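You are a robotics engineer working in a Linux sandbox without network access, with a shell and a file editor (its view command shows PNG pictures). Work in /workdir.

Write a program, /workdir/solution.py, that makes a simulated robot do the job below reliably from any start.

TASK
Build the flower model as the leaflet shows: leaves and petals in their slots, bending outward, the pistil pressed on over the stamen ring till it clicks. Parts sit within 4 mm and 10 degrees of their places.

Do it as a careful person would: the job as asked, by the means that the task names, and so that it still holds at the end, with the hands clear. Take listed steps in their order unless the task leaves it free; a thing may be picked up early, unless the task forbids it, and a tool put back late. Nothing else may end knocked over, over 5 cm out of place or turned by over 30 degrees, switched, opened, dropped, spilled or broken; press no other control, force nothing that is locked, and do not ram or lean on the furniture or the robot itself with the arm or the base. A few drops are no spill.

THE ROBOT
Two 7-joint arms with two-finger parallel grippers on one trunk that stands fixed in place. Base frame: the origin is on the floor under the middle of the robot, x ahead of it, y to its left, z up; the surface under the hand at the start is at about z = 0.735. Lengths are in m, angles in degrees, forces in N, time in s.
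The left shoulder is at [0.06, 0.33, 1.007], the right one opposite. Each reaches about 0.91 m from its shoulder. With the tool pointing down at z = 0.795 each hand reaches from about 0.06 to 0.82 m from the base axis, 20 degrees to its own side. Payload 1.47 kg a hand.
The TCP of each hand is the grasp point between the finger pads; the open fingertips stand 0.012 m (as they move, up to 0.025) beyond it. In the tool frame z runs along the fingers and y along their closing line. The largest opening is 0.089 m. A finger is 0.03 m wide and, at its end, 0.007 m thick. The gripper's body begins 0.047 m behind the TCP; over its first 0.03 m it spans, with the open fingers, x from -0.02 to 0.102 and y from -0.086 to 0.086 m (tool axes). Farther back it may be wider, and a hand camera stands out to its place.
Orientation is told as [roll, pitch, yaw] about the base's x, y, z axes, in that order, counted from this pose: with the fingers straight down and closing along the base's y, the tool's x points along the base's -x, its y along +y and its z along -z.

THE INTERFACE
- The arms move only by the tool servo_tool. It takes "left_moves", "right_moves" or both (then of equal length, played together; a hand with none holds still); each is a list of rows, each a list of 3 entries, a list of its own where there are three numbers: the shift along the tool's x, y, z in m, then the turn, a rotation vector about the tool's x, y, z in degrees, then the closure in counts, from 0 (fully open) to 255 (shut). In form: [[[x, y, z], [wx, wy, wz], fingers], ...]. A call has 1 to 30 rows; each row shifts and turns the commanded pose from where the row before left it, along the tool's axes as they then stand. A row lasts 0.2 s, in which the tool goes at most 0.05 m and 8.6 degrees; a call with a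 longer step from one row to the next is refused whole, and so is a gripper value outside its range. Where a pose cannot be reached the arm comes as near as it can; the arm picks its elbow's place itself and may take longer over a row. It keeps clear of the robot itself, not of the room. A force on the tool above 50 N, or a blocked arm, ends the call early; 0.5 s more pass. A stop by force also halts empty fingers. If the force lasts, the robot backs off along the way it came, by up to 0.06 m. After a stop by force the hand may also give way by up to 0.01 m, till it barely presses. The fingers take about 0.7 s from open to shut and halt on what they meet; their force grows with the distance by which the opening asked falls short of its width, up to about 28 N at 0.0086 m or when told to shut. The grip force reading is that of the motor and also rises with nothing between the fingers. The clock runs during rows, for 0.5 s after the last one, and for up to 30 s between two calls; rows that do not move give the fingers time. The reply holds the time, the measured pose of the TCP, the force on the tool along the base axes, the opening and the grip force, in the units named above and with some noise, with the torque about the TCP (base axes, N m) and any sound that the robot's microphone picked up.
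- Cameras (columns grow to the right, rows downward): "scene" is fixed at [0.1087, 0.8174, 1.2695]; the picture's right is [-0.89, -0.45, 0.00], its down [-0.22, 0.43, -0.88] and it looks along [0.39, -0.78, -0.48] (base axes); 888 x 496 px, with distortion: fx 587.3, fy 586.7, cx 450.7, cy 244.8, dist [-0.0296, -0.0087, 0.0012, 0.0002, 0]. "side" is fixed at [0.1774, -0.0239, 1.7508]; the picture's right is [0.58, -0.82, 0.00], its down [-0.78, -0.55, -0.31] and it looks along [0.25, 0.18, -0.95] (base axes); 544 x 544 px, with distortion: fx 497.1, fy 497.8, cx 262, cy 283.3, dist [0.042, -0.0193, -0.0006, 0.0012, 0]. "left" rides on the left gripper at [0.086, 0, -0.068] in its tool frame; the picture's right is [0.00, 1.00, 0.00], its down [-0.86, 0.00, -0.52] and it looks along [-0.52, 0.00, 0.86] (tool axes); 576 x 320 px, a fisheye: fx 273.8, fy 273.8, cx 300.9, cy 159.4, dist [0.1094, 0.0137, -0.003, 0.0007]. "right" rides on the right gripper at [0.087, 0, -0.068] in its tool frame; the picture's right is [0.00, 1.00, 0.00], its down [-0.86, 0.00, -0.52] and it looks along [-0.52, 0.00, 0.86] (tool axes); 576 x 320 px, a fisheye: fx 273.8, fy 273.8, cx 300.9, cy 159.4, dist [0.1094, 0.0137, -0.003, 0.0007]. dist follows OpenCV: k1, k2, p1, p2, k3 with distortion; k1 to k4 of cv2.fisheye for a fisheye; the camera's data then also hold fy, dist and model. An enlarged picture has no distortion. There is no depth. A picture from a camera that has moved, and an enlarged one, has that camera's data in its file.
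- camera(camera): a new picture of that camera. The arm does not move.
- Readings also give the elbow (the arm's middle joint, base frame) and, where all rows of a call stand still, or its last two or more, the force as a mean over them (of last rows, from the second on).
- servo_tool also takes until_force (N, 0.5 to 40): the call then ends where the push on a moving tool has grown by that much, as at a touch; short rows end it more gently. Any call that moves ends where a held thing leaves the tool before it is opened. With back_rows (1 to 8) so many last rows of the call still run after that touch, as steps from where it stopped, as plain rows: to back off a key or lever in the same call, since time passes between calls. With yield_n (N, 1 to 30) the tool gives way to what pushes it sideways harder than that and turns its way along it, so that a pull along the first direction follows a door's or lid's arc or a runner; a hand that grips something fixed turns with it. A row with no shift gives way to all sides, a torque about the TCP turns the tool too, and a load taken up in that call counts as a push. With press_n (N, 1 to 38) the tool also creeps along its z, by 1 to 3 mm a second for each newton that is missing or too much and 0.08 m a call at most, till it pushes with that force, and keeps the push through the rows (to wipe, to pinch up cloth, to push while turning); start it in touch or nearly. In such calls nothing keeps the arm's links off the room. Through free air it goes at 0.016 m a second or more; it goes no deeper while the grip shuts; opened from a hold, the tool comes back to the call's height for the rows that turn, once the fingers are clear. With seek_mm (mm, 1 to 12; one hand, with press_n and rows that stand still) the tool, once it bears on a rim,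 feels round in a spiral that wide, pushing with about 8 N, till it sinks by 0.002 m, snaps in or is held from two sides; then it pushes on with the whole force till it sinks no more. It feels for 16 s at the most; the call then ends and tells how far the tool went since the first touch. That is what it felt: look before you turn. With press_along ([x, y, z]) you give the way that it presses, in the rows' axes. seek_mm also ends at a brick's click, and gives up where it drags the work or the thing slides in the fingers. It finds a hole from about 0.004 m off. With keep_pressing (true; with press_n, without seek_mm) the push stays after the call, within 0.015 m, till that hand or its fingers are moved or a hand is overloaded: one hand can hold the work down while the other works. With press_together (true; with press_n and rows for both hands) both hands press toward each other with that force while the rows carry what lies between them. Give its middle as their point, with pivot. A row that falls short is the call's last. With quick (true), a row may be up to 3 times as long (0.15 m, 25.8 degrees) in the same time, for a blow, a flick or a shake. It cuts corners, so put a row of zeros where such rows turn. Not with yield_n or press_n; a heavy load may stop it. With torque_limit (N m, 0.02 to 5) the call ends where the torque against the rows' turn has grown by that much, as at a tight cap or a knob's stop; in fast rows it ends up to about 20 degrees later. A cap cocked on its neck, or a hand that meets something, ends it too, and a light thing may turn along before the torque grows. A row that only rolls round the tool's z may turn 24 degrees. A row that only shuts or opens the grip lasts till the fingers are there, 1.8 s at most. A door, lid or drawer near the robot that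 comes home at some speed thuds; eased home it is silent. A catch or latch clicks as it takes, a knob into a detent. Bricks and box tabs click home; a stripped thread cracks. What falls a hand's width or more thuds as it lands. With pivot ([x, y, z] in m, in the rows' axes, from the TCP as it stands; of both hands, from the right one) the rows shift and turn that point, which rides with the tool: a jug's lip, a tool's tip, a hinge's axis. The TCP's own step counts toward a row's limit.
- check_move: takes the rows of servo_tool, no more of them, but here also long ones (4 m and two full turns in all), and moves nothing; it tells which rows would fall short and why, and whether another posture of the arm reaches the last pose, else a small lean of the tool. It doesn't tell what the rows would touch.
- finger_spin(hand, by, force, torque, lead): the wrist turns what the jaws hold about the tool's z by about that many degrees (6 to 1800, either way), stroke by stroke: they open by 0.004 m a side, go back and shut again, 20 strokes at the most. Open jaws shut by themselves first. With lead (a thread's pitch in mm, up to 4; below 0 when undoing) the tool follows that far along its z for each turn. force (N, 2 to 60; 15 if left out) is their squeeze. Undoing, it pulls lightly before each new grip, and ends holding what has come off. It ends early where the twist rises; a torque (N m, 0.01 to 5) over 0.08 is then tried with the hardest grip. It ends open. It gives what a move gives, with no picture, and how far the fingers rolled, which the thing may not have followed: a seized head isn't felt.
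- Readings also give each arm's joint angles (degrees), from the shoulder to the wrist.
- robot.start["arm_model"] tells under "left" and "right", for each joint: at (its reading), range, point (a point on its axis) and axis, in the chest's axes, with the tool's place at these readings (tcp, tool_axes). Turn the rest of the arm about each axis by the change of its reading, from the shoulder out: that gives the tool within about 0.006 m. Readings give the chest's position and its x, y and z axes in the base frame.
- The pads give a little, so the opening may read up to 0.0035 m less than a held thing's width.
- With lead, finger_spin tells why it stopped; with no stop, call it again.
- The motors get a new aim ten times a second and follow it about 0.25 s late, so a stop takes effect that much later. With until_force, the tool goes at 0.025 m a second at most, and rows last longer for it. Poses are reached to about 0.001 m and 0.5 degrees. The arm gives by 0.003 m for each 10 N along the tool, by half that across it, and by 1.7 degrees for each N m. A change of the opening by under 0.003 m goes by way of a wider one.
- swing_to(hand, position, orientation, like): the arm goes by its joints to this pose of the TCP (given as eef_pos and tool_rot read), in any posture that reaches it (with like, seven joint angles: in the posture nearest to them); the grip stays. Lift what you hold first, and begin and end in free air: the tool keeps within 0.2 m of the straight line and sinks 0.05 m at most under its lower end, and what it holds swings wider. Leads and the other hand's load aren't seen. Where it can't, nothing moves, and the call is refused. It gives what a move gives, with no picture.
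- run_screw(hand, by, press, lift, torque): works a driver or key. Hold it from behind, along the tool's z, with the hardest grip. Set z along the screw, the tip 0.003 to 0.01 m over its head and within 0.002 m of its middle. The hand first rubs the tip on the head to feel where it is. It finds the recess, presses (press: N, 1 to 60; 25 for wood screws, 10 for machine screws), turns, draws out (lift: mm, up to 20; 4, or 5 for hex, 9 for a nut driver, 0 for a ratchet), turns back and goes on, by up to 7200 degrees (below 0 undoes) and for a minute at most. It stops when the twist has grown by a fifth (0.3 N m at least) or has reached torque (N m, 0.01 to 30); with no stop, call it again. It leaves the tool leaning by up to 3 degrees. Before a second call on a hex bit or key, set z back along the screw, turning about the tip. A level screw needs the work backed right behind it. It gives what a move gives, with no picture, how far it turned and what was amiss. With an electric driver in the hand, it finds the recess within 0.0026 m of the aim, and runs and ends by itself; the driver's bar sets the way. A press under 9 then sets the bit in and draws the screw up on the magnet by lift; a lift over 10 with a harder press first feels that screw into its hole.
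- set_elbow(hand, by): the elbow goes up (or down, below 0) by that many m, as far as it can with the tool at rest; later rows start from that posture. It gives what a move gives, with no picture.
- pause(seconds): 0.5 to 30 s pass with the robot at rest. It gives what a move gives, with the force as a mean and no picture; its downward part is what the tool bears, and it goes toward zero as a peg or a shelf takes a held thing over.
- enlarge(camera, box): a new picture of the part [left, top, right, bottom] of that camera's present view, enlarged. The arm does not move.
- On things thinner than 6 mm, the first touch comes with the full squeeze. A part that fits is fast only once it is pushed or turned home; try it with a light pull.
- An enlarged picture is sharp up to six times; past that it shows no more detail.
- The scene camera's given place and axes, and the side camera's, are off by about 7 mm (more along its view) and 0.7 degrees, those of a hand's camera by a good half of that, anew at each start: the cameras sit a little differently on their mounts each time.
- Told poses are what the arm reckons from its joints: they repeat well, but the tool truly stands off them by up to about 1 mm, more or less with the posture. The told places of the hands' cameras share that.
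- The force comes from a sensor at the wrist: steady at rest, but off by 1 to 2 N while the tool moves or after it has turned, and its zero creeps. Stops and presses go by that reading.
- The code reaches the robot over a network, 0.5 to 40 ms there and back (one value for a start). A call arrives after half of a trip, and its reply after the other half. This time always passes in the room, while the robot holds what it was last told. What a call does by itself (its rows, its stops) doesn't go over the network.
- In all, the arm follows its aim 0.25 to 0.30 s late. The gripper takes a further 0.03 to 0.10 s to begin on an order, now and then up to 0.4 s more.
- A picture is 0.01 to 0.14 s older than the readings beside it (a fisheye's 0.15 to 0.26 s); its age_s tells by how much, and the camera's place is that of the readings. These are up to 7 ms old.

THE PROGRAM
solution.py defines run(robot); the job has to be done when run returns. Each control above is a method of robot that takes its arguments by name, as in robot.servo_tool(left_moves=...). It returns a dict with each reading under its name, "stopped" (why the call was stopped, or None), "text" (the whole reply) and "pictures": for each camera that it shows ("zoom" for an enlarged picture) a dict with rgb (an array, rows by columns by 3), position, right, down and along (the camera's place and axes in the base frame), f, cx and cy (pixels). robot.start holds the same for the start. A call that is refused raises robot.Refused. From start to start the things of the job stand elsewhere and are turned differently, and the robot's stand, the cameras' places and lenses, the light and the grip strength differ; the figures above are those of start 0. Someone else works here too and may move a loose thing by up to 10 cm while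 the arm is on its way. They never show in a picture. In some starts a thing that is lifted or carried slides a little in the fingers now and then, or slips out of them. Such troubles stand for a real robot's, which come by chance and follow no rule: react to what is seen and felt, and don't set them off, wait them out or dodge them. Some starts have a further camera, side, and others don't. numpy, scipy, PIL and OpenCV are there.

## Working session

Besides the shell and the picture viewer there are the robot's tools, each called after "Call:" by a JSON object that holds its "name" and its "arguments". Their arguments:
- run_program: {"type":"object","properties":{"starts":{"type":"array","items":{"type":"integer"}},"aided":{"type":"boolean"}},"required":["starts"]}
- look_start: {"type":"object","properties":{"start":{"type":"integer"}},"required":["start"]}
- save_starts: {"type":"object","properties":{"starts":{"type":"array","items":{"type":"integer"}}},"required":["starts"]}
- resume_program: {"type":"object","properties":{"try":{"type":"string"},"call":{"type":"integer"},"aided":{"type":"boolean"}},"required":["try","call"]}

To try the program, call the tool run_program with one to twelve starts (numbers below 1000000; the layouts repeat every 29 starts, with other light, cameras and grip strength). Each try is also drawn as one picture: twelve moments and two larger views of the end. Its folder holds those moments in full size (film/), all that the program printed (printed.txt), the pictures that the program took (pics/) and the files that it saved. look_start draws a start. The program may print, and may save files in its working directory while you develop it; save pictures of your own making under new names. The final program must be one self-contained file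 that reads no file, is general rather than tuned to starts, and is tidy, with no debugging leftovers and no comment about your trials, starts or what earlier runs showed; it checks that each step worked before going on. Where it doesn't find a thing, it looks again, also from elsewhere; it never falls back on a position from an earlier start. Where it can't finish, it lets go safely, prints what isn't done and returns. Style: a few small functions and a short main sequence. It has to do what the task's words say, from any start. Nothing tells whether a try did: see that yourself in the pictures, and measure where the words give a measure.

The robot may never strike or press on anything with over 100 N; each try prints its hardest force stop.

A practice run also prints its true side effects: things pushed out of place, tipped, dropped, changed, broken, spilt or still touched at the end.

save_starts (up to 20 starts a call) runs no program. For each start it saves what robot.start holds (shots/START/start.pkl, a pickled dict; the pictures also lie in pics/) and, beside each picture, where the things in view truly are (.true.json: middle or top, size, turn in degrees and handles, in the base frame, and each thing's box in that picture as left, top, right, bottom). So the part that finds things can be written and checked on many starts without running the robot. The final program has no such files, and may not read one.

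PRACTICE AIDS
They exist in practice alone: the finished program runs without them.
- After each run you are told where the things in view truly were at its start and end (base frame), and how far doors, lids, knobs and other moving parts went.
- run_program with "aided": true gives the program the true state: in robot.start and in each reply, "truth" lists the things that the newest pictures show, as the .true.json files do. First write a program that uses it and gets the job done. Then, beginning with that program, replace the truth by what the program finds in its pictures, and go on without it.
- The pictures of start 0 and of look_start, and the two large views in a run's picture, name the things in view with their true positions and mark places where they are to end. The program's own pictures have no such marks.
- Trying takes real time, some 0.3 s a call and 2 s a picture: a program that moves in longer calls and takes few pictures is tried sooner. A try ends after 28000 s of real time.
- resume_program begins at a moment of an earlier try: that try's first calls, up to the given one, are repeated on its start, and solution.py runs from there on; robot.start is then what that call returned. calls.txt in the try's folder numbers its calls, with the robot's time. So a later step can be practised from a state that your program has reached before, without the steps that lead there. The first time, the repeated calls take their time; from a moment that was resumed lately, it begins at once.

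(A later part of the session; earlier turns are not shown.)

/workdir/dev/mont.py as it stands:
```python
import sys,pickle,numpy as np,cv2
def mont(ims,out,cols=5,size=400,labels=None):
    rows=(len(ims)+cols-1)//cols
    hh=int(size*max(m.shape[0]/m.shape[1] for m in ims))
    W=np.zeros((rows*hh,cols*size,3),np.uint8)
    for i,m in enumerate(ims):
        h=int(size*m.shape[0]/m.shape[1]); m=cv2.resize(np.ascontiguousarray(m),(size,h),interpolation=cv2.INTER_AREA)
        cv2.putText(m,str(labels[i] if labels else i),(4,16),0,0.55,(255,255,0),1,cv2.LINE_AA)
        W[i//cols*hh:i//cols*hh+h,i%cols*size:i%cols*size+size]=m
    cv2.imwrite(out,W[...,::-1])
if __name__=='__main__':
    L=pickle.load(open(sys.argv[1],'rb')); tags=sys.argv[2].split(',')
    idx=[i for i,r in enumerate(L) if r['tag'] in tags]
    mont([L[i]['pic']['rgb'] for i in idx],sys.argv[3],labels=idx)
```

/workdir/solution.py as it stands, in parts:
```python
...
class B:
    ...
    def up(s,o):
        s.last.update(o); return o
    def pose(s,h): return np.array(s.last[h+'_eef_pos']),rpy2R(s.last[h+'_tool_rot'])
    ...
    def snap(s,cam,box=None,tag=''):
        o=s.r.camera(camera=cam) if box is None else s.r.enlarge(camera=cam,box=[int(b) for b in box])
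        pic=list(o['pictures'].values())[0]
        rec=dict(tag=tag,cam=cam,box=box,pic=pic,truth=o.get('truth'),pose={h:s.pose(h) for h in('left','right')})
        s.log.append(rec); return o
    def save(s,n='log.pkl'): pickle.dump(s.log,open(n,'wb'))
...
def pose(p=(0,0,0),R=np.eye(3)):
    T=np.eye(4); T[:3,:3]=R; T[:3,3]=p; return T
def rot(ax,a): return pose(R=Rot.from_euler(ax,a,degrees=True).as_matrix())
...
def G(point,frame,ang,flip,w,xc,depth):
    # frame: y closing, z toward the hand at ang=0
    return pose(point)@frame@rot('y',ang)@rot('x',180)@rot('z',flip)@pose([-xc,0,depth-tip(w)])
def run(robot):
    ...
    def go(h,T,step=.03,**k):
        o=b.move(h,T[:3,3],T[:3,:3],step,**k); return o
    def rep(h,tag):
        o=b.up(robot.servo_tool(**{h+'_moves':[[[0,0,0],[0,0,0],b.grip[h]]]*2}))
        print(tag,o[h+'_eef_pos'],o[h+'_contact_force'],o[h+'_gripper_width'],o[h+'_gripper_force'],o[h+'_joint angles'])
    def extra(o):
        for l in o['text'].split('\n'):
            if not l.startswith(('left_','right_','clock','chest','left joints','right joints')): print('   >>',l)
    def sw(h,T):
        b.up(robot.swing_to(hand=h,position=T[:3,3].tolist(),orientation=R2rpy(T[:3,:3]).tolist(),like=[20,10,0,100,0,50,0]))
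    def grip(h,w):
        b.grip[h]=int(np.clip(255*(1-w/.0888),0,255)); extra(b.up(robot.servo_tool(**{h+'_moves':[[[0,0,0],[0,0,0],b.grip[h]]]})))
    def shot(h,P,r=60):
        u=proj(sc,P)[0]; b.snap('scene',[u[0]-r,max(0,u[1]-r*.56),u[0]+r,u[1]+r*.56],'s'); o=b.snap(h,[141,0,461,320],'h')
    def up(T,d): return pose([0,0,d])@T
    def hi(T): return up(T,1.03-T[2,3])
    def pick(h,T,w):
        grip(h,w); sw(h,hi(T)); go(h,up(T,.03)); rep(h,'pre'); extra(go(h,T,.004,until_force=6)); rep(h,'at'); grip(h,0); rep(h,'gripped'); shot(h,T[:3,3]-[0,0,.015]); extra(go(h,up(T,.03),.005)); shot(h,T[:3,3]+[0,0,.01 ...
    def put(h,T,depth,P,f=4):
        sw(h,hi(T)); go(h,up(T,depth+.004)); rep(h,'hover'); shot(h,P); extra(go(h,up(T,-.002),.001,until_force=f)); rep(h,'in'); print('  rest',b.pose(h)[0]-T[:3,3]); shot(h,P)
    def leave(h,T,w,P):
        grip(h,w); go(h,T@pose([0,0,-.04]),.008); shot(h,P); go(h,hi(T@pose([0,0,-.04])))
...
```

View /tmp/a.png

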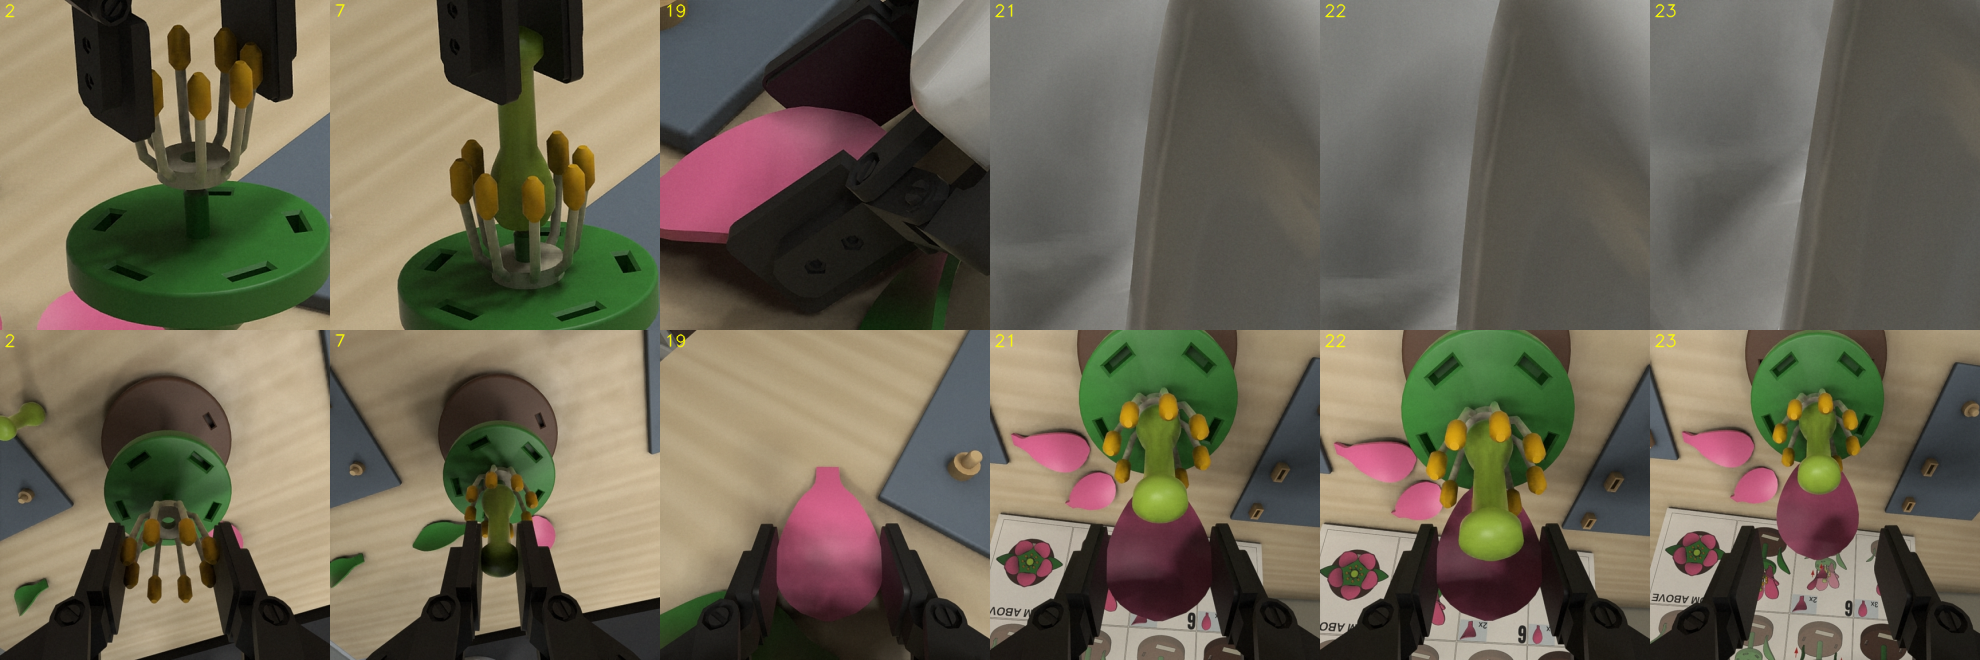

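```bash
cd /workdir; python3 - <<'E'
s=open('solution.py').read()
s=s[:s.index('    # ring')]
s=s.replace("sw(h,hi(T)); go(h,up(T,.03)); rep(h,'pre')","sw(h,hi(T)); go(h,T@pose([0,0,-.05])); rep(h,'pre')")
s+='''
    for box in ([200,-60,300,40],[520,100,620,200],[200,0,260,60],[0,0,200,60]):
        try:
            o=b.snap('left',box); print(box,o['text'],{k:v for k,v in o['pictures']['zoom'].items() if k in('f','cx','cy')})
        except robot.Refused as e: print(box,e)
    L=np.array([[-0.763,-0.645,-0.053,0.462],[0.118,-0.219,0.969,0.363],[-0.636,0.732,0.243,0.742],[0,0,0,1]]); L[:3,:3]=Rot.from_matrix(L[:3,:3]).as_matrix()
    k=int(robot.start['pictures']['scene']['f']*10)%3; dl=[15,30,42][k]; print('delta',dl)
    M=pose([.0095,0,.063])@rot('y',31); E=M@pose([-.003,-.0185,0]); Lv=L@E@rot('z',-dl)@np.linalg.inv(E)
    if Lv[2,1]<L[2,1]: Lv=L@E@rot('z',dl)@np.linalg.inv(E)
    g=G(M[:3,3],rot('y',31)@rot('z',90),45,0,.006,0,.010)
    pick(h,Lv@g,.055); Tt=S@rot('z',180)@pose([.05,0,.014]); put(h,Tt@g,.011,Tt[:3,3]+[0,0,.03]); leave(h,Tt@g,.025,Tt[:3,3]+[0,0,.03])
    g=G([0,0,.134],rot('z',60),0,0,.008,0,.013); grip(h,.04); T=S@g
    sw(h,hi(T)); go(h,up(T,.03)); go(h,T,.004,until_force=5); rep(h,'at'); grip(h,0); rep(h,'gr'); extra(go(h,up(T,.05),.005)); rep(h,'lifted'); shot(h,T[:3,3],120)
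    T2=pose([-.08,-.11,0])@T@rot('z',45); extra(go(h,up(T2,.05),.01)); extra(go(h,up(T2,.004),.005)); extra(go(h,T2,.001)); rep(h,'down'); leave(h,T2,.04,T2[:3,3])
    b.save()
'''
s=s.replace("T2=pose([-.08,-.11,0])","T2=pose([-.15,-.13,0])")
open('solution.py','w').write(s)
E
```

```text
(no output)
```

Call:
{"name": "run_program", "arguments": {"starts": [0,29,58,87,116,145], "aided": true}}

```text
start 0: the program ran to its end; ended at 61 s after 53 calls; force stops 0; side effects: none; picture: runs/007_start0/film.png
truly, at the start (base frame, m): flower stand middle [0.572, 0.096, 0.802], turned -83.0 degrees; green leaf middle [0.456, 0.226, 0.74], turned 153.0 degrees; green leaf middle [0.445, 0.41, 0.74], turned 172.0 degrees; stamen ring middle [0.698, 0.34, 0.764], turned 150.0 degrees; pink petal middle [0.436, -0.225, 0.737], turned -120.0 degrees; pink petal middle [0.674, -0.015, 0.737], turned 87.0 degrees; pink petal middle [0.402, 0.097, 0.737], turned -19.0 degrees; pink petal middle [0.571, -0.24, 0.745], turned 163.0 degrees; pink petal middle [0.744, 0.022, 0.737], turned 136.0 degrees; pistil middle [0.662, 0.198, 0.768], turned 10.0 degrees; petal board middle [0.596, -0.161, 0.745], turned -90.0 degrees; leaf board middle [0.666, 0.308, 0.747], turned -91.0 degrees
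truly, at the end (base frame, m): flower stand middle [0.421, -0.033, 0.802], turned -128.0 degrees; green leaf middle [0.456, 0.226, 0.74], turned 153.0 degrees; green leaf middle [0.473, 0.022, 0.797], turned 52.0 degrees; stamen ring middle [0.698, 0.34, 0.764], turned 150.0 degrees; pink petal middle [0.436, -0.225, 0.737], turned -120.0 degrees; pink petal middle [0.674, -0.015, 0.737], turned 87.0 degrees; pink petal middle [0.402, 0.097, 0.737], turned -19.0 degrees; pink petal middle [0.571, -0.24, 0.745], turned 163.0 degrees; pink petal middle [0.744, 0.022, 0.737], turned 136.0 degrees; pistil middle [0.662, 0.198, 0.768], turned 10.0 degrees; petal board middle [0.596, -0.161, 0.745], turned -90.0 degrees; folded blue t-shirt middle [0.576, -0.467, 0.766], turned -89.0 degrees; folded green t-shirt middle [0.578, -0.463, 0.745], turned -91.0 degrees
[200, -60, 300, 40] -60 is not a number from 0 to 320
[520, 100, 620, 200] 620 is not a number from 0 to 576
[200, 0, 260, 60] 7.64 times; it has an f, cx and cy of its own {'f': 2092.9, 'cx': 880.7, 'cy': 1362.2}
[0, 0, 200, 60] 1.63 times; it has an f, cx and cy of its own {'f': 447.4, 'cx': 751.1, 'cy': 573.1}
delta 42
pre [0.4389, 0.4749, 0.7984] [0.4, 0.7, 0.2] 0.0547 0.0 [59.8, -70.7, -106.4, 134.7, -26.6, 45.9, -90.0]
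at [0.4562, 0.4416, 0.7669] [-0.4, -0.1, 0.2] 0.0547 0.0 [66.2, -72.1, -111.7, 136.0, -29.6, 37.9, -88.3]
gripped [0.4563, 0.4414, 0.766] [0.1, -0.2, 0.3] 0.0084 28.5 [66.6, -71.9, -111.7, 135.8, -29.7, 38.2, -88.4]
hover [0.5535, 0.1598, 0.8353] [-0.3, -0.3, -0.1] 0.0084 28.1 [122.2, -37.8, -109.2, 136.7, -151.6, 26.5, -20.7]
STOP stopped in row 6 (left hand): the force on the tool changed by as much as was asked; the commanded pose now lies on the row's line, as far along as the tool got
   >> stopped in row 6 (left hand): the force on the tool changed by as much as was asked; the commanded pose now lies on the row's line, as far along as the tool got
in [0.5534, 0.1592, 0.8325] [-0.3, 0.0, 0.4] 0.0084 27.5 [122.4, -38.4, -109.6, 136.7, -151.9, 27.0, -20.8]
  rest [-0.00042079 -0.00045874  0.01160732]
at [0.5726, 0.0957, 0.8818] [0.2, 0.1, 0.1] 0.0401 0.2 [24.1, 22.6, 0.4, 101.7, 0.0, 55.8, 1.1]
gr [0.5724, 0.0954, 0.8818] [-0.5, -1.0, 0.2] 0.0079 27.7 [24.2, 22.6, 0.4, 101.7, 0.0, 55.8, 1.1]
lifted [0.5718, 0.0973, 0.9302] [0.0, 0.1, -6.5] 0.0079 27.3 [24.1, 19.3, 0.5, 98.0, -0.4, 62.7, 1.4]
down [0.4219, -0.0337, 0.8821] [0.0, -0.5, -3.3] 0.0079 28.1 [32.8, 14.0, 13.0, 114.4, -3.6, 52.1, -20.4]

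start 29: the program ran to its end; ended at 60 s after 53 calls; force stops 0; side effects: none; picture: runs/007_start29/film.png
truly, at the start (base frame, m): flower stand middle [0.572, 0.096, 0.802], turned -83.0 degrees; green leaf middle [0.456, 0.226, 0.74], turned 153.0 degrees; green leaf middle [0.445, 0.41, 0.74], turned 172.0 degrees; stamen ring middle [0.698, 0.34, 0.764], turned 150.0 degrees; pink petal middle [0.436, -0.225, 0.737], turned -120.0 degrees; pink petal middle [0.674, -0.015, 0.737], turned 87.0 degrees; pink petal middle [0.402, 0.097, 0.737], turned -19.0 degrees; pink petal middle [0.571, -0.24, 0.745], turned 163.0 degrees; pink petal middle [0.744, 0.022, 0.737], turned 136.0 degrees; pistil middle [0.662, 0.198, 0.768], turned 10.0 degrees; petal board middle [0.596, -0.161, 0.745], turned -90.0 degrees
truly, at the end (base frame, m): flower stand middle [0.422, -0.033, 0.802], turned -128.0 degrees; green leaf middle [0.456, 0.226, 0.74], turned 153.0 degrees; green leaf middle [0.654, 0.141, 0.74], turned 29.0 degrees; stamen ring middle [0.698, 0.34, 0.764], turned 150.0 degrees; pink petal middle [0.436, -0.225, 0.737], turned -120.0 degrees; pink petal middle [0.674, -0.015, 0.737], turned 87.0 degrees; pink petal middle [0.402, 0.097, 0.737], turned -19.0 degrees; pink petal middle [0.571, -0.24, 0.745], turned 163.0 degrees; pink petal middle [0.744, 0.022, 0.737], turned 136.0 degrees; pistil middle [0.696, 0.229, 0.749], turned 113.0 degrees; petal board middle [0.596, -0.161, 0.745], turned -90.0 degrees; folded blue t-shirt middle [0.576, -0.467, 0.766], turned -89.0 degrees; folded green t-shirt middle [0.578, -0.463, 0.745], turned -91.0 degrees
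[200, -60, 300, 40] -60 is not a number from 0 to 320
[520, 100, 620, 200] 620 is not a number from 0 to 576
[200, 0, 260, 60] 7.64 times; it has an f, cx and cy of its own {'f': 2092.9, 'cx': 880.7, 'cy': 1362.2}
[0, 0, 200, 60] 1.63 times; it has an f, cx and cy of its own {'f': 447.4, 'cx': 751.1, 'cy': 573.1}
delta 42
pre [0.4387, 0.4764, 0.7984] [-2.1, 0.3, -0.4] 0.0549 0.1 [59.9, -70.5, -106.4, 134.4, -26.4, 46.1, -90.2]
at [0.4561, 0.441, 0.767] [-0.1, -0.2, 0.2] 0.0549 0.0 [66.4, -71.8, -111.7, 136.1, -29.5, 37.8, -88.4]
gripped [0.4561, 0.441, 0.767] [-0.1, 0.0, 0.4] 0.0075 27.7 [66.4, -71.8, -111.7, 136.1, -29.5, 37.8, -88.4]
hover [0.5536, 0.1601, 0.8359] [1.6, 0.3, 0.0] 0.0068 27.4 [122.2, -37.5, -109.2, 136.7, -151.5, 26.5, -20.5]
STOP stopped in row 3 (left hand): the force on the tool changed by as much as was asked; the commanded pose now lies on the row's line, as far along as the tool got
   >> stopped in row 3 (left hand): the force on the tool changed by as much as was asked; the commanded pose now lies on the row's line, as far along as the tool got
in [0.5546, 0.1607, 0.8356] [0.3, 0.1, 0.0] 0.0068 28.0 [122.2, -37.7, -109.4, 136.6, -151.5, 26.4, -20.7]
  rest [0.00077921 0.00104126 0.01470732]
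at [0.5715, 0.096, 0.8799] [-0.2, -0.5, 0.0] 0.04 0.0 [25.6, 22.5, -1.1, 102.1, 0.4, 55.4, 1.1]
gr [0.5714, 0.0962, 0.8798] [-1.7, -1.7, 0.0] 0.0081 27.3 [25.4, 22.5, -1.0, 102.2, 0.6, 55.3, 0.9]
lifted [0.571, 0.097, 0.9305] [-0.2, -0.1, -6.1] 0.0081 28.0 [25.3, 19.2, -0.9, 98.3, 0.4, 62.5, 1.0]
down [0.422, -0.0333, 0.882] [0.1, 0.0, -6.1] 0.0081 28.0 [34.1, 13.8, 11.7, 114.6, -3.5, 51.9, -20.8]

start 58: the program ran to its end; ended at 58 s after 53 calls; force stops 0; side effects: none; picture: runs/007_start58/film.png
truly, at the start (base frame, m): flower stand middle [0.572, 0.096, 0.802], turned -83.0 degrees; green leaf middle [0.457, 0.226, 0.74], turned 153.0 degrees; green leaf middle [0.445, 0.41, 0.74], turned 172.0 degrees; stamen ring middle [0.698, 0.34, 0.764], turned 150.0 degrees; pink petal middle [0.436, -0.225, 0.737], turned -120.0 degrees; pink petal middle [0.674, -0.015, 0.737], turned 87.0 degrees; pink petal middle [0.402, 0.097, 0.737], turned -19.0 degrees; pink petal middle [0.571, -0.241, 0.745], turned 163.0 degrees; pink petal middle [0.744, 0.021, 0.737], turned 136.0 degrees; pistil middle [0.662, 0.198, 0.768], turned 10.0 degrees; petal board middle [0.596, -0.161, 0.745], turned -90.0 degrees; leaf board middle [0.666, 0.308, 0.747], turned -91.0 degrees
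truly, at the end (base frame, m): flower stand middle [0.518, 0.085, 0.802], turned -81.0 degrees; green leaf middle [0.457, 0.226, 0.74], turned 153.0 degrees; green leaf middle [0.601, 0.191, 0.753], turned 155.0 degrees; stamen ring middle [0.698, 0.34, 0.764], turned 150.0 degrees; pink petal middle [0.436, -0.225, 0.737], turned -120.0 degrees; pink petal middle [0.674, -0.015, 0.737], turned 87.0 degrees; pink petal middle [0.402, 0.097, 0.737], turned -19.0 degrees; pink petal middle [0.571, -0.241, 0.745], turned 163.0 degrees; pink petal middle [0.744, 0.021, 0.737], turned 136.0 degrees; pistil middle [0.662, 0.198, 0.768], turned 10.0 degrees; petal board middle [0.596, -0.161, 0.745], turned -90.0 degrees; folded blue t-shirt middle [0.575, -0.467, 0.766], turned -89.0 degrees; folded green t-shirt middle [0.578, -0.463, 0.745], turned -91.0 degrees
[200, -60, 300, 40] -60 is not a number from 0 to 320
[520, 100, 620, 200] 620 is not a number from 0 to 576
[200, 0, 260, 60] 7.64 times; it has an f, cx and cy of its own {'f': 2092.9, 'cx': 880.7, 'cy': 1362.2}
[0, 0, 200, 60] 1.63 times; it has an f, cx and cy of its own {'f': 447.4, 'cx': 751.1, 'cy': 573.1}
delta 15
pre [0.4144, 0.4627, 0.7894] [0.6, -1.3, 2.0] 0.0547 0.0 [44.6, -74.4, -113.6, 152.5, -39.7, 22.5, -108.8]
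STOP stopped in row 10 (left hand): the force on the tool changed by as much as was asked; the commanded pose now lies on the row's line, as far along as the tool got
   >> stopped in row 10 (left hand): the force on the tool changed by as much as was asked; the commanded pose now lies on the row's line, as far along as the tool got
at [0.434, 0.4451, 0.7727] [-0.1, 0.9, 1.2] 0.0547 0.2 [52.5, -74.2, -117.9, 151.5, -41.8, 15.5, -106.8]
gripped [0.434, 0.4448, 0.7726] [0.0, -0.2, -0.3] 0.0041 25.2 [52.5, -74.2, -117.9, 151.5, -41.8, 15.5, -106.8]
hover [0.5557, 0.1595, 0.8428] [-2.8, 2.4, 15.2] 0.0044 25.5 [123.5, -33.9, -109.9, 136.4, -154.7, 25.6, -14.8]
STOP stopped in row 4 (left hand): the force on the tool changed by as much as was asked; the commanded pose now lies on the row's line, as far along as the tool got
   >> stopped in row 4 (left hand): the force on the tool changed by as much as was asked; the commanded pose now lies on the row's line, as far along as the tool got
in [0.5541, 0.1596, 0.8436] [0.1, 0.0, 1.3] 0.0041 26.1 [123.5, -33.2, -110.0, 135.9, -152.5, 23.7, -15.9]
  rest [ 2.79212161e-04 -5.87381133e-05  2.27073244e-02]
at [0.5725, 0.0966, 0.8816] [-0.1, 0.0, 0.3] 0.0399 0.1 [24.2, 22.5, 0.3, 101.9, 0.0, 55.6, 1.2]
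gr [0.5719, 0.0948, 0.8812] [-1.0, -2.4, 0.4] 0.008 28.0 [24.4, 22.6, 0.3, 101.7, -0.1, 55.8, 1.7]
STOP stopped in row 9 (left hand): the held thing left the tool; the commanded pose is now the measured one
   >> stopped in row 9 (left hand): the held thing left the tool; the commanded pose is now the measured one
lifted [0.5723, 0.0973, 0.9144] [0.1, -0.2, 0.1] 0.0 23.1 [24.2, 20.3, 0.3, 99.3, -0.3, 60.5, 1.7]
down [0.421, -0.0335, 0.8807] [-0.3, -0.1, -0.6] 0.0 22.8 [33.0, 13.9, 13.0, 114.9, -4.1, 51.6, -20.1]

start 87: the program ran to its end; ended at 59 s after 53 calls; force stops 0; side effects: none; picture: runs/007_start87/film.png
truly, at the start (base frame, m): flower stand middle [0.572, 0.096, 0.802], turned -83.0 degrees; green leaf middle [0.457, 0.226, 0.74], turned 153.0 degrees; green leaf middle [0.445, 0.41, 0.74], turned 172.0 degrees; stamen ring middle [0.698, 0.34, 0.764], turned 150.0 degrees; pink petal middle [0.436, -0.225, 0.737], turned -120.0 degrees; pink petal middle [0.674, -0.015, 0.737], turned 87.0 degrees; pink petal middle [0.402, 0.097, 0.737], turned -19.0 degrees; pink petal middle [0.571, -0.241, 0.745], turned 163.0 degrees; pink petal middle [0.744, 0.021, 0.737], turned 136.0 degrees; pistil middle [0.662, 0.198, 0.768], turned 10.0 degrees; petal board middle [0.596, -0.161, 0.745], turned -90.0 degrees; leaf board middle [0.666, 0.308, 0.747], turned -91.0 degrees; folded blue t-shirt middle [0.575, -0.467, 0.766], turned -89.0 degrees; folded green t-shirt middle [0.578, -0.463, 0.745], turned -91.0 degrees
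truly, at the end (base frame, m): flower stand middle [0.421, -0.034, 0.802], turned -128.0 degrees; green leaf middle [0.457, 0.226, 0.74], turned 153.0 degrees; green leaf middle [0.465, 0.023, 0.793], turned 52.0 degrees; stamen ring middle [0.698, 0.34, 0.764], turned 150.0 degrees; pink petal middle [0.436, -0.225, 0.737], turned -120.0 degrees; pink petal middle [0.674, -0.015, 0.737], turned 87.0 degrees; pink petal middle [0.402, 0.097, 0.737], turned -19.0 degrees; pink petal middle [0.571, -0.241, 0.745], turned 163.0 degrees; pink petal middle [0.744, 0.021, 0.737], turned 136.0 degrees; pistil middle [0.662, 0.198, 0.768], turned 10.0 degrees; petal board middle [0.596, -0.161, 0.745], turned -90.0 degrees; folded blue t-shirt middle [0.575, -0.467, 0.766], turned -89.0 degrees; folded green t-shirt middle [0.578, -0.463, 0.745], turned -91.0 degrees
[200, -60, 300, 40] -60 is not a number from 0 to 320
[520, 100, 620, 200] 620 is not a number from 0 to 576
[200, 0, 260, 60] 7.64 times; it has an f, cx and cy of its own {'f': 2092.9, 'cx': 880.7, 'cy': 1362.2}
[0, 0, 200, 60] 1.63 times; it has an f, cx and cy of its own {'f': 447.4, 'cx': 751.1, 'cy': 573.1}
delta 30
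pre [0.4263, 0.4708, 0.7957] [-0.2, -0.3, 2.2] 0.0547 0.1 [51.0, -75.4, -107.2, 143.1, -37.7, 37.7, -93.3]
at [0.4506, 0.4397, 0.7668] [-1.9, 1.7, 4.7] 0.0552 0.7 [59.9, -75.7, -113.3, 142.7, -41.6, 29.0, -90.4]
gripped [0.4511, 0.4383, 0.7654] [0.2, -0.1, -0.2] 0.008 25.8 [59.9, -76.0, -113.7, 142.8, -41.6, 28.6, -90.5]
hover [0.5536, 0.1588, 0.8357] [-1.0, -0.1, -1.8] 0.008 25.9 [120.3, -41.1, -107.6, 137.4, -150.1, 28.6, -25.0]
STOP stopped in row 6 (left hand): the force on the tool changed by as much as was asked; the commanded pose now lies on the row's line, as far along as the tool got
   >> stopped in row 6 (left hand): the force on the tool changed by as much as was asked; the commanded pose now lies on the row's line, as far along as the tool got
in [0.5535, 0.1584, 0.8331] [-0.1, -0.1, 0.5] 0.008 26.5 [120.6, -41.6, -107.9, 137.4, -150.5, 29.0, -25.0]
  rest [-0.00032079 -0.00125874  0.01220732]
at [0.5718, 0.0967, 0.8807] [0.0, 0.2, 0.1] 0.0396 0.0 [24.3, 22.4, 0.3, 102.1, -0.1, 55.4, 1.4]
gr [0.5712, 0.0957, 0.8807] [-1.1, -2.4, 0.1] 0.008 26.1 [24.3, 22.4, 0.3, 102.2, -0.1, 55.4, 1.4]
lifted [0.5718, 0.0973, 0.9312] [0.0, -0.1, -6.5] 0.008 25.7 [24.1, 19.3, 0.4, 98.1, -0.2, 62.7, 1.4]
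down [0.4221, -0.0334, 0.881] [0.0, -0.1, -6.6] 0.008 25.8 [32.8, 14.1, 13.0, 114.5, -3.6, 52.0, -20.4]

start 116: the program ran to its end; ended at 58 s after 53 calls; force stops 1, the hardest at 50 N; side effects: none; picture: runs/007_start116/film.png
truly, at the start (base frame, m): flower stand middle [0.572, 0.096, 0.802], turned -83.0 degrees; green leaf middle [0.456, 0.226, 0.74], turned 153.0 degrees; green leaf middle [0.445, 0.41, 0.74], turned 172.0 degrees; stamen ring middle [0.698, 0.34, 0.764], turned 150.0 degrees; pink petal middle [0.436, -0.225, 0.737], turned -120.0 degrees; pink petal middle [0.674, -0.015, 0.737], turned 87.0 degrees; pink petal middle [0.402, 0.097, 0.737], turned -19.0 degrees; pink petal middle [0.571, -0.24, 0.745], turned 163.0 degrees; pink petal middle [0.744, 0.022, 0.737], turned 136.0 degrees; pistil middle [0.662, 0.198, 0.768], turned 10.0 degrees; petal board middle [0.596, -0.161, 0.745], turned -90.0 degrees; leaf board middle [0.666, 0.308, 0.747], turned -91.0 degrees
truly, at the end (base frame, m): flower stand middle [0.421, -0.035, 0.802], turned -129.0 degrees; green leaf middle [0.456, 0.226, 0.74], turned 153.0 degrees; green leaf middle [0.455, 0.005, 0.811], turned 50.0 degrees; stamen ring middle [0.698, 0.34, 0.764], turned 150.0 degrees; pink petal middle [0.436, -0.225, 0.737], turned -120.0 degrees; pink petal middle [0.674, -0.015, 0.737], turned 87.0 degrees; pink petal middle [0.402, 0.097, 0.737], turned -19.0 degrees; pink petal middle [0.571, -0.24, 0.745], turned 163.0 degrees; pink petal middle [0.744, 0.022, 0.737], turned 136.0 degrees; pistil middle [0.662, 0.198, 0.768], turned 10.0 degrees; petal board middle [0.596, -0.161, 0.745], turned -90.0 degrees; folded blue t-shirt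 middle [0.576, -0.467, 0.766], turned -89.0 degrees; folded green t-shirt middle [0.578, -0.463, 0.745], turned -91.0 degrees
[200, -60, 300, 40] -60 is not a number from 0 to 320
[520, 100, 620, 200] 620 is not a number from 0 to 576
[200, 0, 260, 60] 7.64 times; it has an f, cx and cy of its own {'f': 2092.9, 'cx': 880.7, 'cy': 1362.2}
[0, 0, 200, 60] 1.63 times; it has an f, cx and cy of its own {'f': 447.4, 'cx': 751.1, 'cy': 573.1}
delta 42
pre [0.4394, 0.4761, 0.7978] [-1.1, 0.9, -0.1] 0.0547 0.0 [59.9, -70.7, -106.4, 134.4, -26.6, 46.0, -90.4]
at [0.4571, 0.4417, 0.7673] [-0.1, 0.1, 0.0] 0.0547 0.1 [66.6, -71.9, -111.6, 135.7, -29.5, 38.1, -88.2]
gripped [0.4571, 0.4417, 0.7673] [0.0, 0.2, 0.0] 0.0079 26.9 [66.6, -71.9, -111.6, 135.7, -29.5, 38.1, -88.2]
STOP stopped in row 7 (left hand): the force on the tool passed its limit at 50 N (the readings are from after the stop); the commanded pose is now the measured one
hover [0.5534, 0.1589, 0.8568] [-1.5, 1.3, 3.4] 0.0079 27.3 [119.4, -34.1, -105.9, 136.6, -148.3, 23.5, -21.2]
STOP stopped in row 3 (left hand): the force on the tool changed by as much as was asked; the commanded pose now lies on the row's line, as far along as the tool got
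   >> stops so far: 1, the hardest at 50 N
   >> stopped in row 3 (left hand): the force on the tool changed by as much as was asked; the commanded pose now lies on the row's line, as far along as the tool got
in [0.5542, 0.1593, 0.8562] [-0.1, 0.2, -0.1] 0.0079 28.3 [119.4, -34.7, -105.9, 136.5, -148.6, 23.8, -21.3]
  rest [ 0.00037921 -0.00035874  0.03530732]
   >> stops so far: 1, the hardest at 50 N
   >> stops so far: 1, the hardest at 50 N
at [0.5718, 0.0966, 0.8817] [0.0, -0.1, -0.1] 0.0396 0.0 [25.8, 22.4, -1.4, 101.9, 0.6, 55.7, 0.8]
   >> stops so far: 1, the hardest at 50 N
gr [0.5715, 0.096, 0.8806] [-1.3, -2.1, 0.0] 0.0079 27.8 [25.7, 22.5, -1.4, 102.0, 0.7, 55.6, 0.7]
   >> stops so far: 1, the hardest at 50 N
lifted [0.5723, 0.0972, 0.9314] [0.0, 0.0, -6.8] 0.0079 27.8 [25.6, 19.4, -1.3, 97.8, 0.5, 62.9, 0.9]
   >> stops so far: 1, the hardest at 50 N
   >> stops so far: 1, the hardest at 50 N
   >> stops so far: 1, the hardest at 50 N
down [0.4215, -0.0336, 0.8809] [0.4, -0.6, -5.7] 0.0079 28.1 [34.5, 13.9, 11.3, 114.6, -3.3, 51.8, -20.6]
   >> stops so far: 1, the hardest at 50 N

start 145: the program ran to its end; ended at 64 s after 53 calls; force stops 0; side effects: none; picture: runs/007_start145/film.png
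truly, at the start (base frame, m): flower stand middle [0.572, 0.096, 0.802], turned -83.0 degrees; green leaf middle [0.456, 0.226, 0.74], turned 153.0 degrees; green leaf middle [0.445, 0.41, 0.74], turned 172.0 degrees; stamen ring middle [0.698, 0.34, 0.764], turned 150.0 degrees; pink petal middle [0.436, -0.225, 0.737], turned -120.0 degrees; pink petal middle [0.674, -0.015, 0.737], turned 87.0 degrees; pink petal middle [0.402, 0.097, 0.737], turned -19.0 degrees; pink petal middle [0.571, -0.24, 0.745], turned 163.0 degrees; pink petal middle [0.744, 0.022, 0.737], turned 136.0 degrees; pistil middle [0.662, 0.198, 0.768], turned 10.0 degrees; leaf board middle [0.666, 0.308, 0.747], turned -91.0 degrees; petal board middle [0.596, -0.161, 0.745], turned -90.0 degrees
truly, at the end (base frame, m): flower stand middle [0.423, -0.033, 0.802], turned -128.0 degrees; green leaf middle [0.456, 0.226, 0.74], turned 153.0 degrees; green leaf middle [0.467, 0.023, 0.793], turned 52.0 degrees; stamen ring middle [0.698, 0.34, 0.764], turned 150.0 degrees; pink petal middle [0.436, -0.225, 0.737], turned -120.0 degrees; pink petal middle [0.674, -0.015, 0.737], turned 87.0 degrees; pink petal middle [0.402, 0.097, 0.737], turned -19.0 degrees; pink petal middle [0.571, -0.24, 0.745], turned 163.0 degrees; pink petal middle [0.744, 0.022, 0.737], turned 136.0 degrees; pistil middle [0.662, 0.198, 0.768], turned 10.0 degrees; petal board middle [0.596, -0.161, 0.745], turned -90.0 degrees; folded blue t-shirt middle [0.576, -0.467, 0.766], turned -89.0 degrees; folded green t-shirt middle [0.578, -0.463, 0.745], turned -91.0 degrees
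[200, -60, 300, 40] -60 is not a number from 0 to 320
[520, 100, 620, 200] 620 is not a number from 0 to 576
[200, 0, 260, 60] 7.64 times; it has an f, cx and cy of its own {'f': 2092.9, 'cx': 880.7, 'cy': 1362.2}
[0, 0, 200, 60] 1.63 times; it has an f, cx and cy of its own {'f': 447.4, 'cx': 751.1, 'cy': 573.1}
delta 42
pre [0.4389, 0.4767, 0.7981] [-1.6, 0.9, 0.2] 0.0549 0.1 [59.8, -70.8, -106.3, 134.3, -26.7, 46.3, -89.8]
at [0.4571, 0.4411, 0.7667] [0.1, 0.0, -0.3] 0.0549 0.1 [66.5, -72.2, -111.7, 135.9, -29.9, 37.9, -87.9]
gripped [0.4575, 0.4415, 0.7682] [0.9, 0.2, 2.5] 0.0075 28.3 [66.3, -72.2, -111.5, 135.9, -29.8, 37.9, -88.0]
hover [0.554, 0.1606, 0.8355] [-0.3, -2.8, -4.1] 0.0075 27.7 [122.2, -37.6, -109.3, 136.8, -151.9, 26.8, -20.4]
STOP stopped in row 6 (left hand): the force on the tool changed by as much as was asked; the commanded pose now lies on the row's line, as far along as the tool got
   >> stopped in row 6 (left hand): the force on the tool changed by as much as was asked; the commanded pose now lies on the row's line, as far along as the tool got
in [0.5542, 0.1601, 0.8331] [-0.2, 0.2, 0.6] 0.0075 27.4 [122.5, -38.1, -109.6, 136.8, -152.2, 27.3, -20.5]
  rest [0.00037921 0.00044126 0.01220732]
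at [0.5721, 0.0959, 0.88] [0.1, 0.0, 0.2] 0.0395 0.0 [25.0, 22.6, -0.6, 102.1, 0.5, 55.3, 0.9]
gr [0.5716, 0.0956, 0.8799] [1.2, -2.4, 0.2] 0.0081 28.4 [24.9, 22.4, -0.5, 102.3, 0.6, 55.0, 0.9]
lifted [0.5723, 0.0965, 0.9298] [0.2, -0.4, -6.5] 0.0081 28.3 [25.2, 19.7, -0.6, 97.6, -0.3, 63.0, 1.5]
down [0.421, -0.0336, 0.8803] [0.1, -0.3, -6.4] 0.0081 28.2 [33.8, 13.5, 12.1, 115.4, -3.8, 50.9, -20.4]
```

```bash
cd /workdir; ls -l --time-style=full-iso runs | tail -6
```

```text
drwxr-xr-x 4 agent agent 4096 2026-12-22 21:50:18.333458809 +0000 007_start0
drwxr-xr-x 4 agent agent 4096 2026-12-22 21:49:57.361458043 +0000 007_start116
drwxr-xr-x 4 agent agent 4096 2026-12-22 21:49:59.713458129 +0000 007_start145
drwxr-xr-x 4 agent agent 4096 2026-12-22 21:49:50.177457780 +0000 007_start29
drwxr-xr-x 4 agent agent 4096 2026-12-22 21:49:46.229457636 +0000 007_start58
drwxr-xr-x 4 agent agent 4096 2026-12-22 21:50:27.621459149 +0000 007_start87
```

```bash
cd /workdir; python3 - <<'E'
import sys; sys.path.insert(0,'dev')
from mont import *
ims=[];lab=[]
for s in (0,29,116):
    L=pickle.load(open(f'runs/007_start{s}/log.pkl','rb'))
    S=[r['pic']['rgb'][:,195:693] for r in L if r['tag']=='s']; H=[r['pic']['rgb'] for r in L if r['tag']=='h']
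    ims+=H[:5]+[S[1],S[2]]; lab+=[f'{s} {i}' for i in 'grip lift hover in left lift hover'.split()]
mont(ims,'/tmp/a.png',7,280,labels=lab)
E
```

```text
(no output)
```

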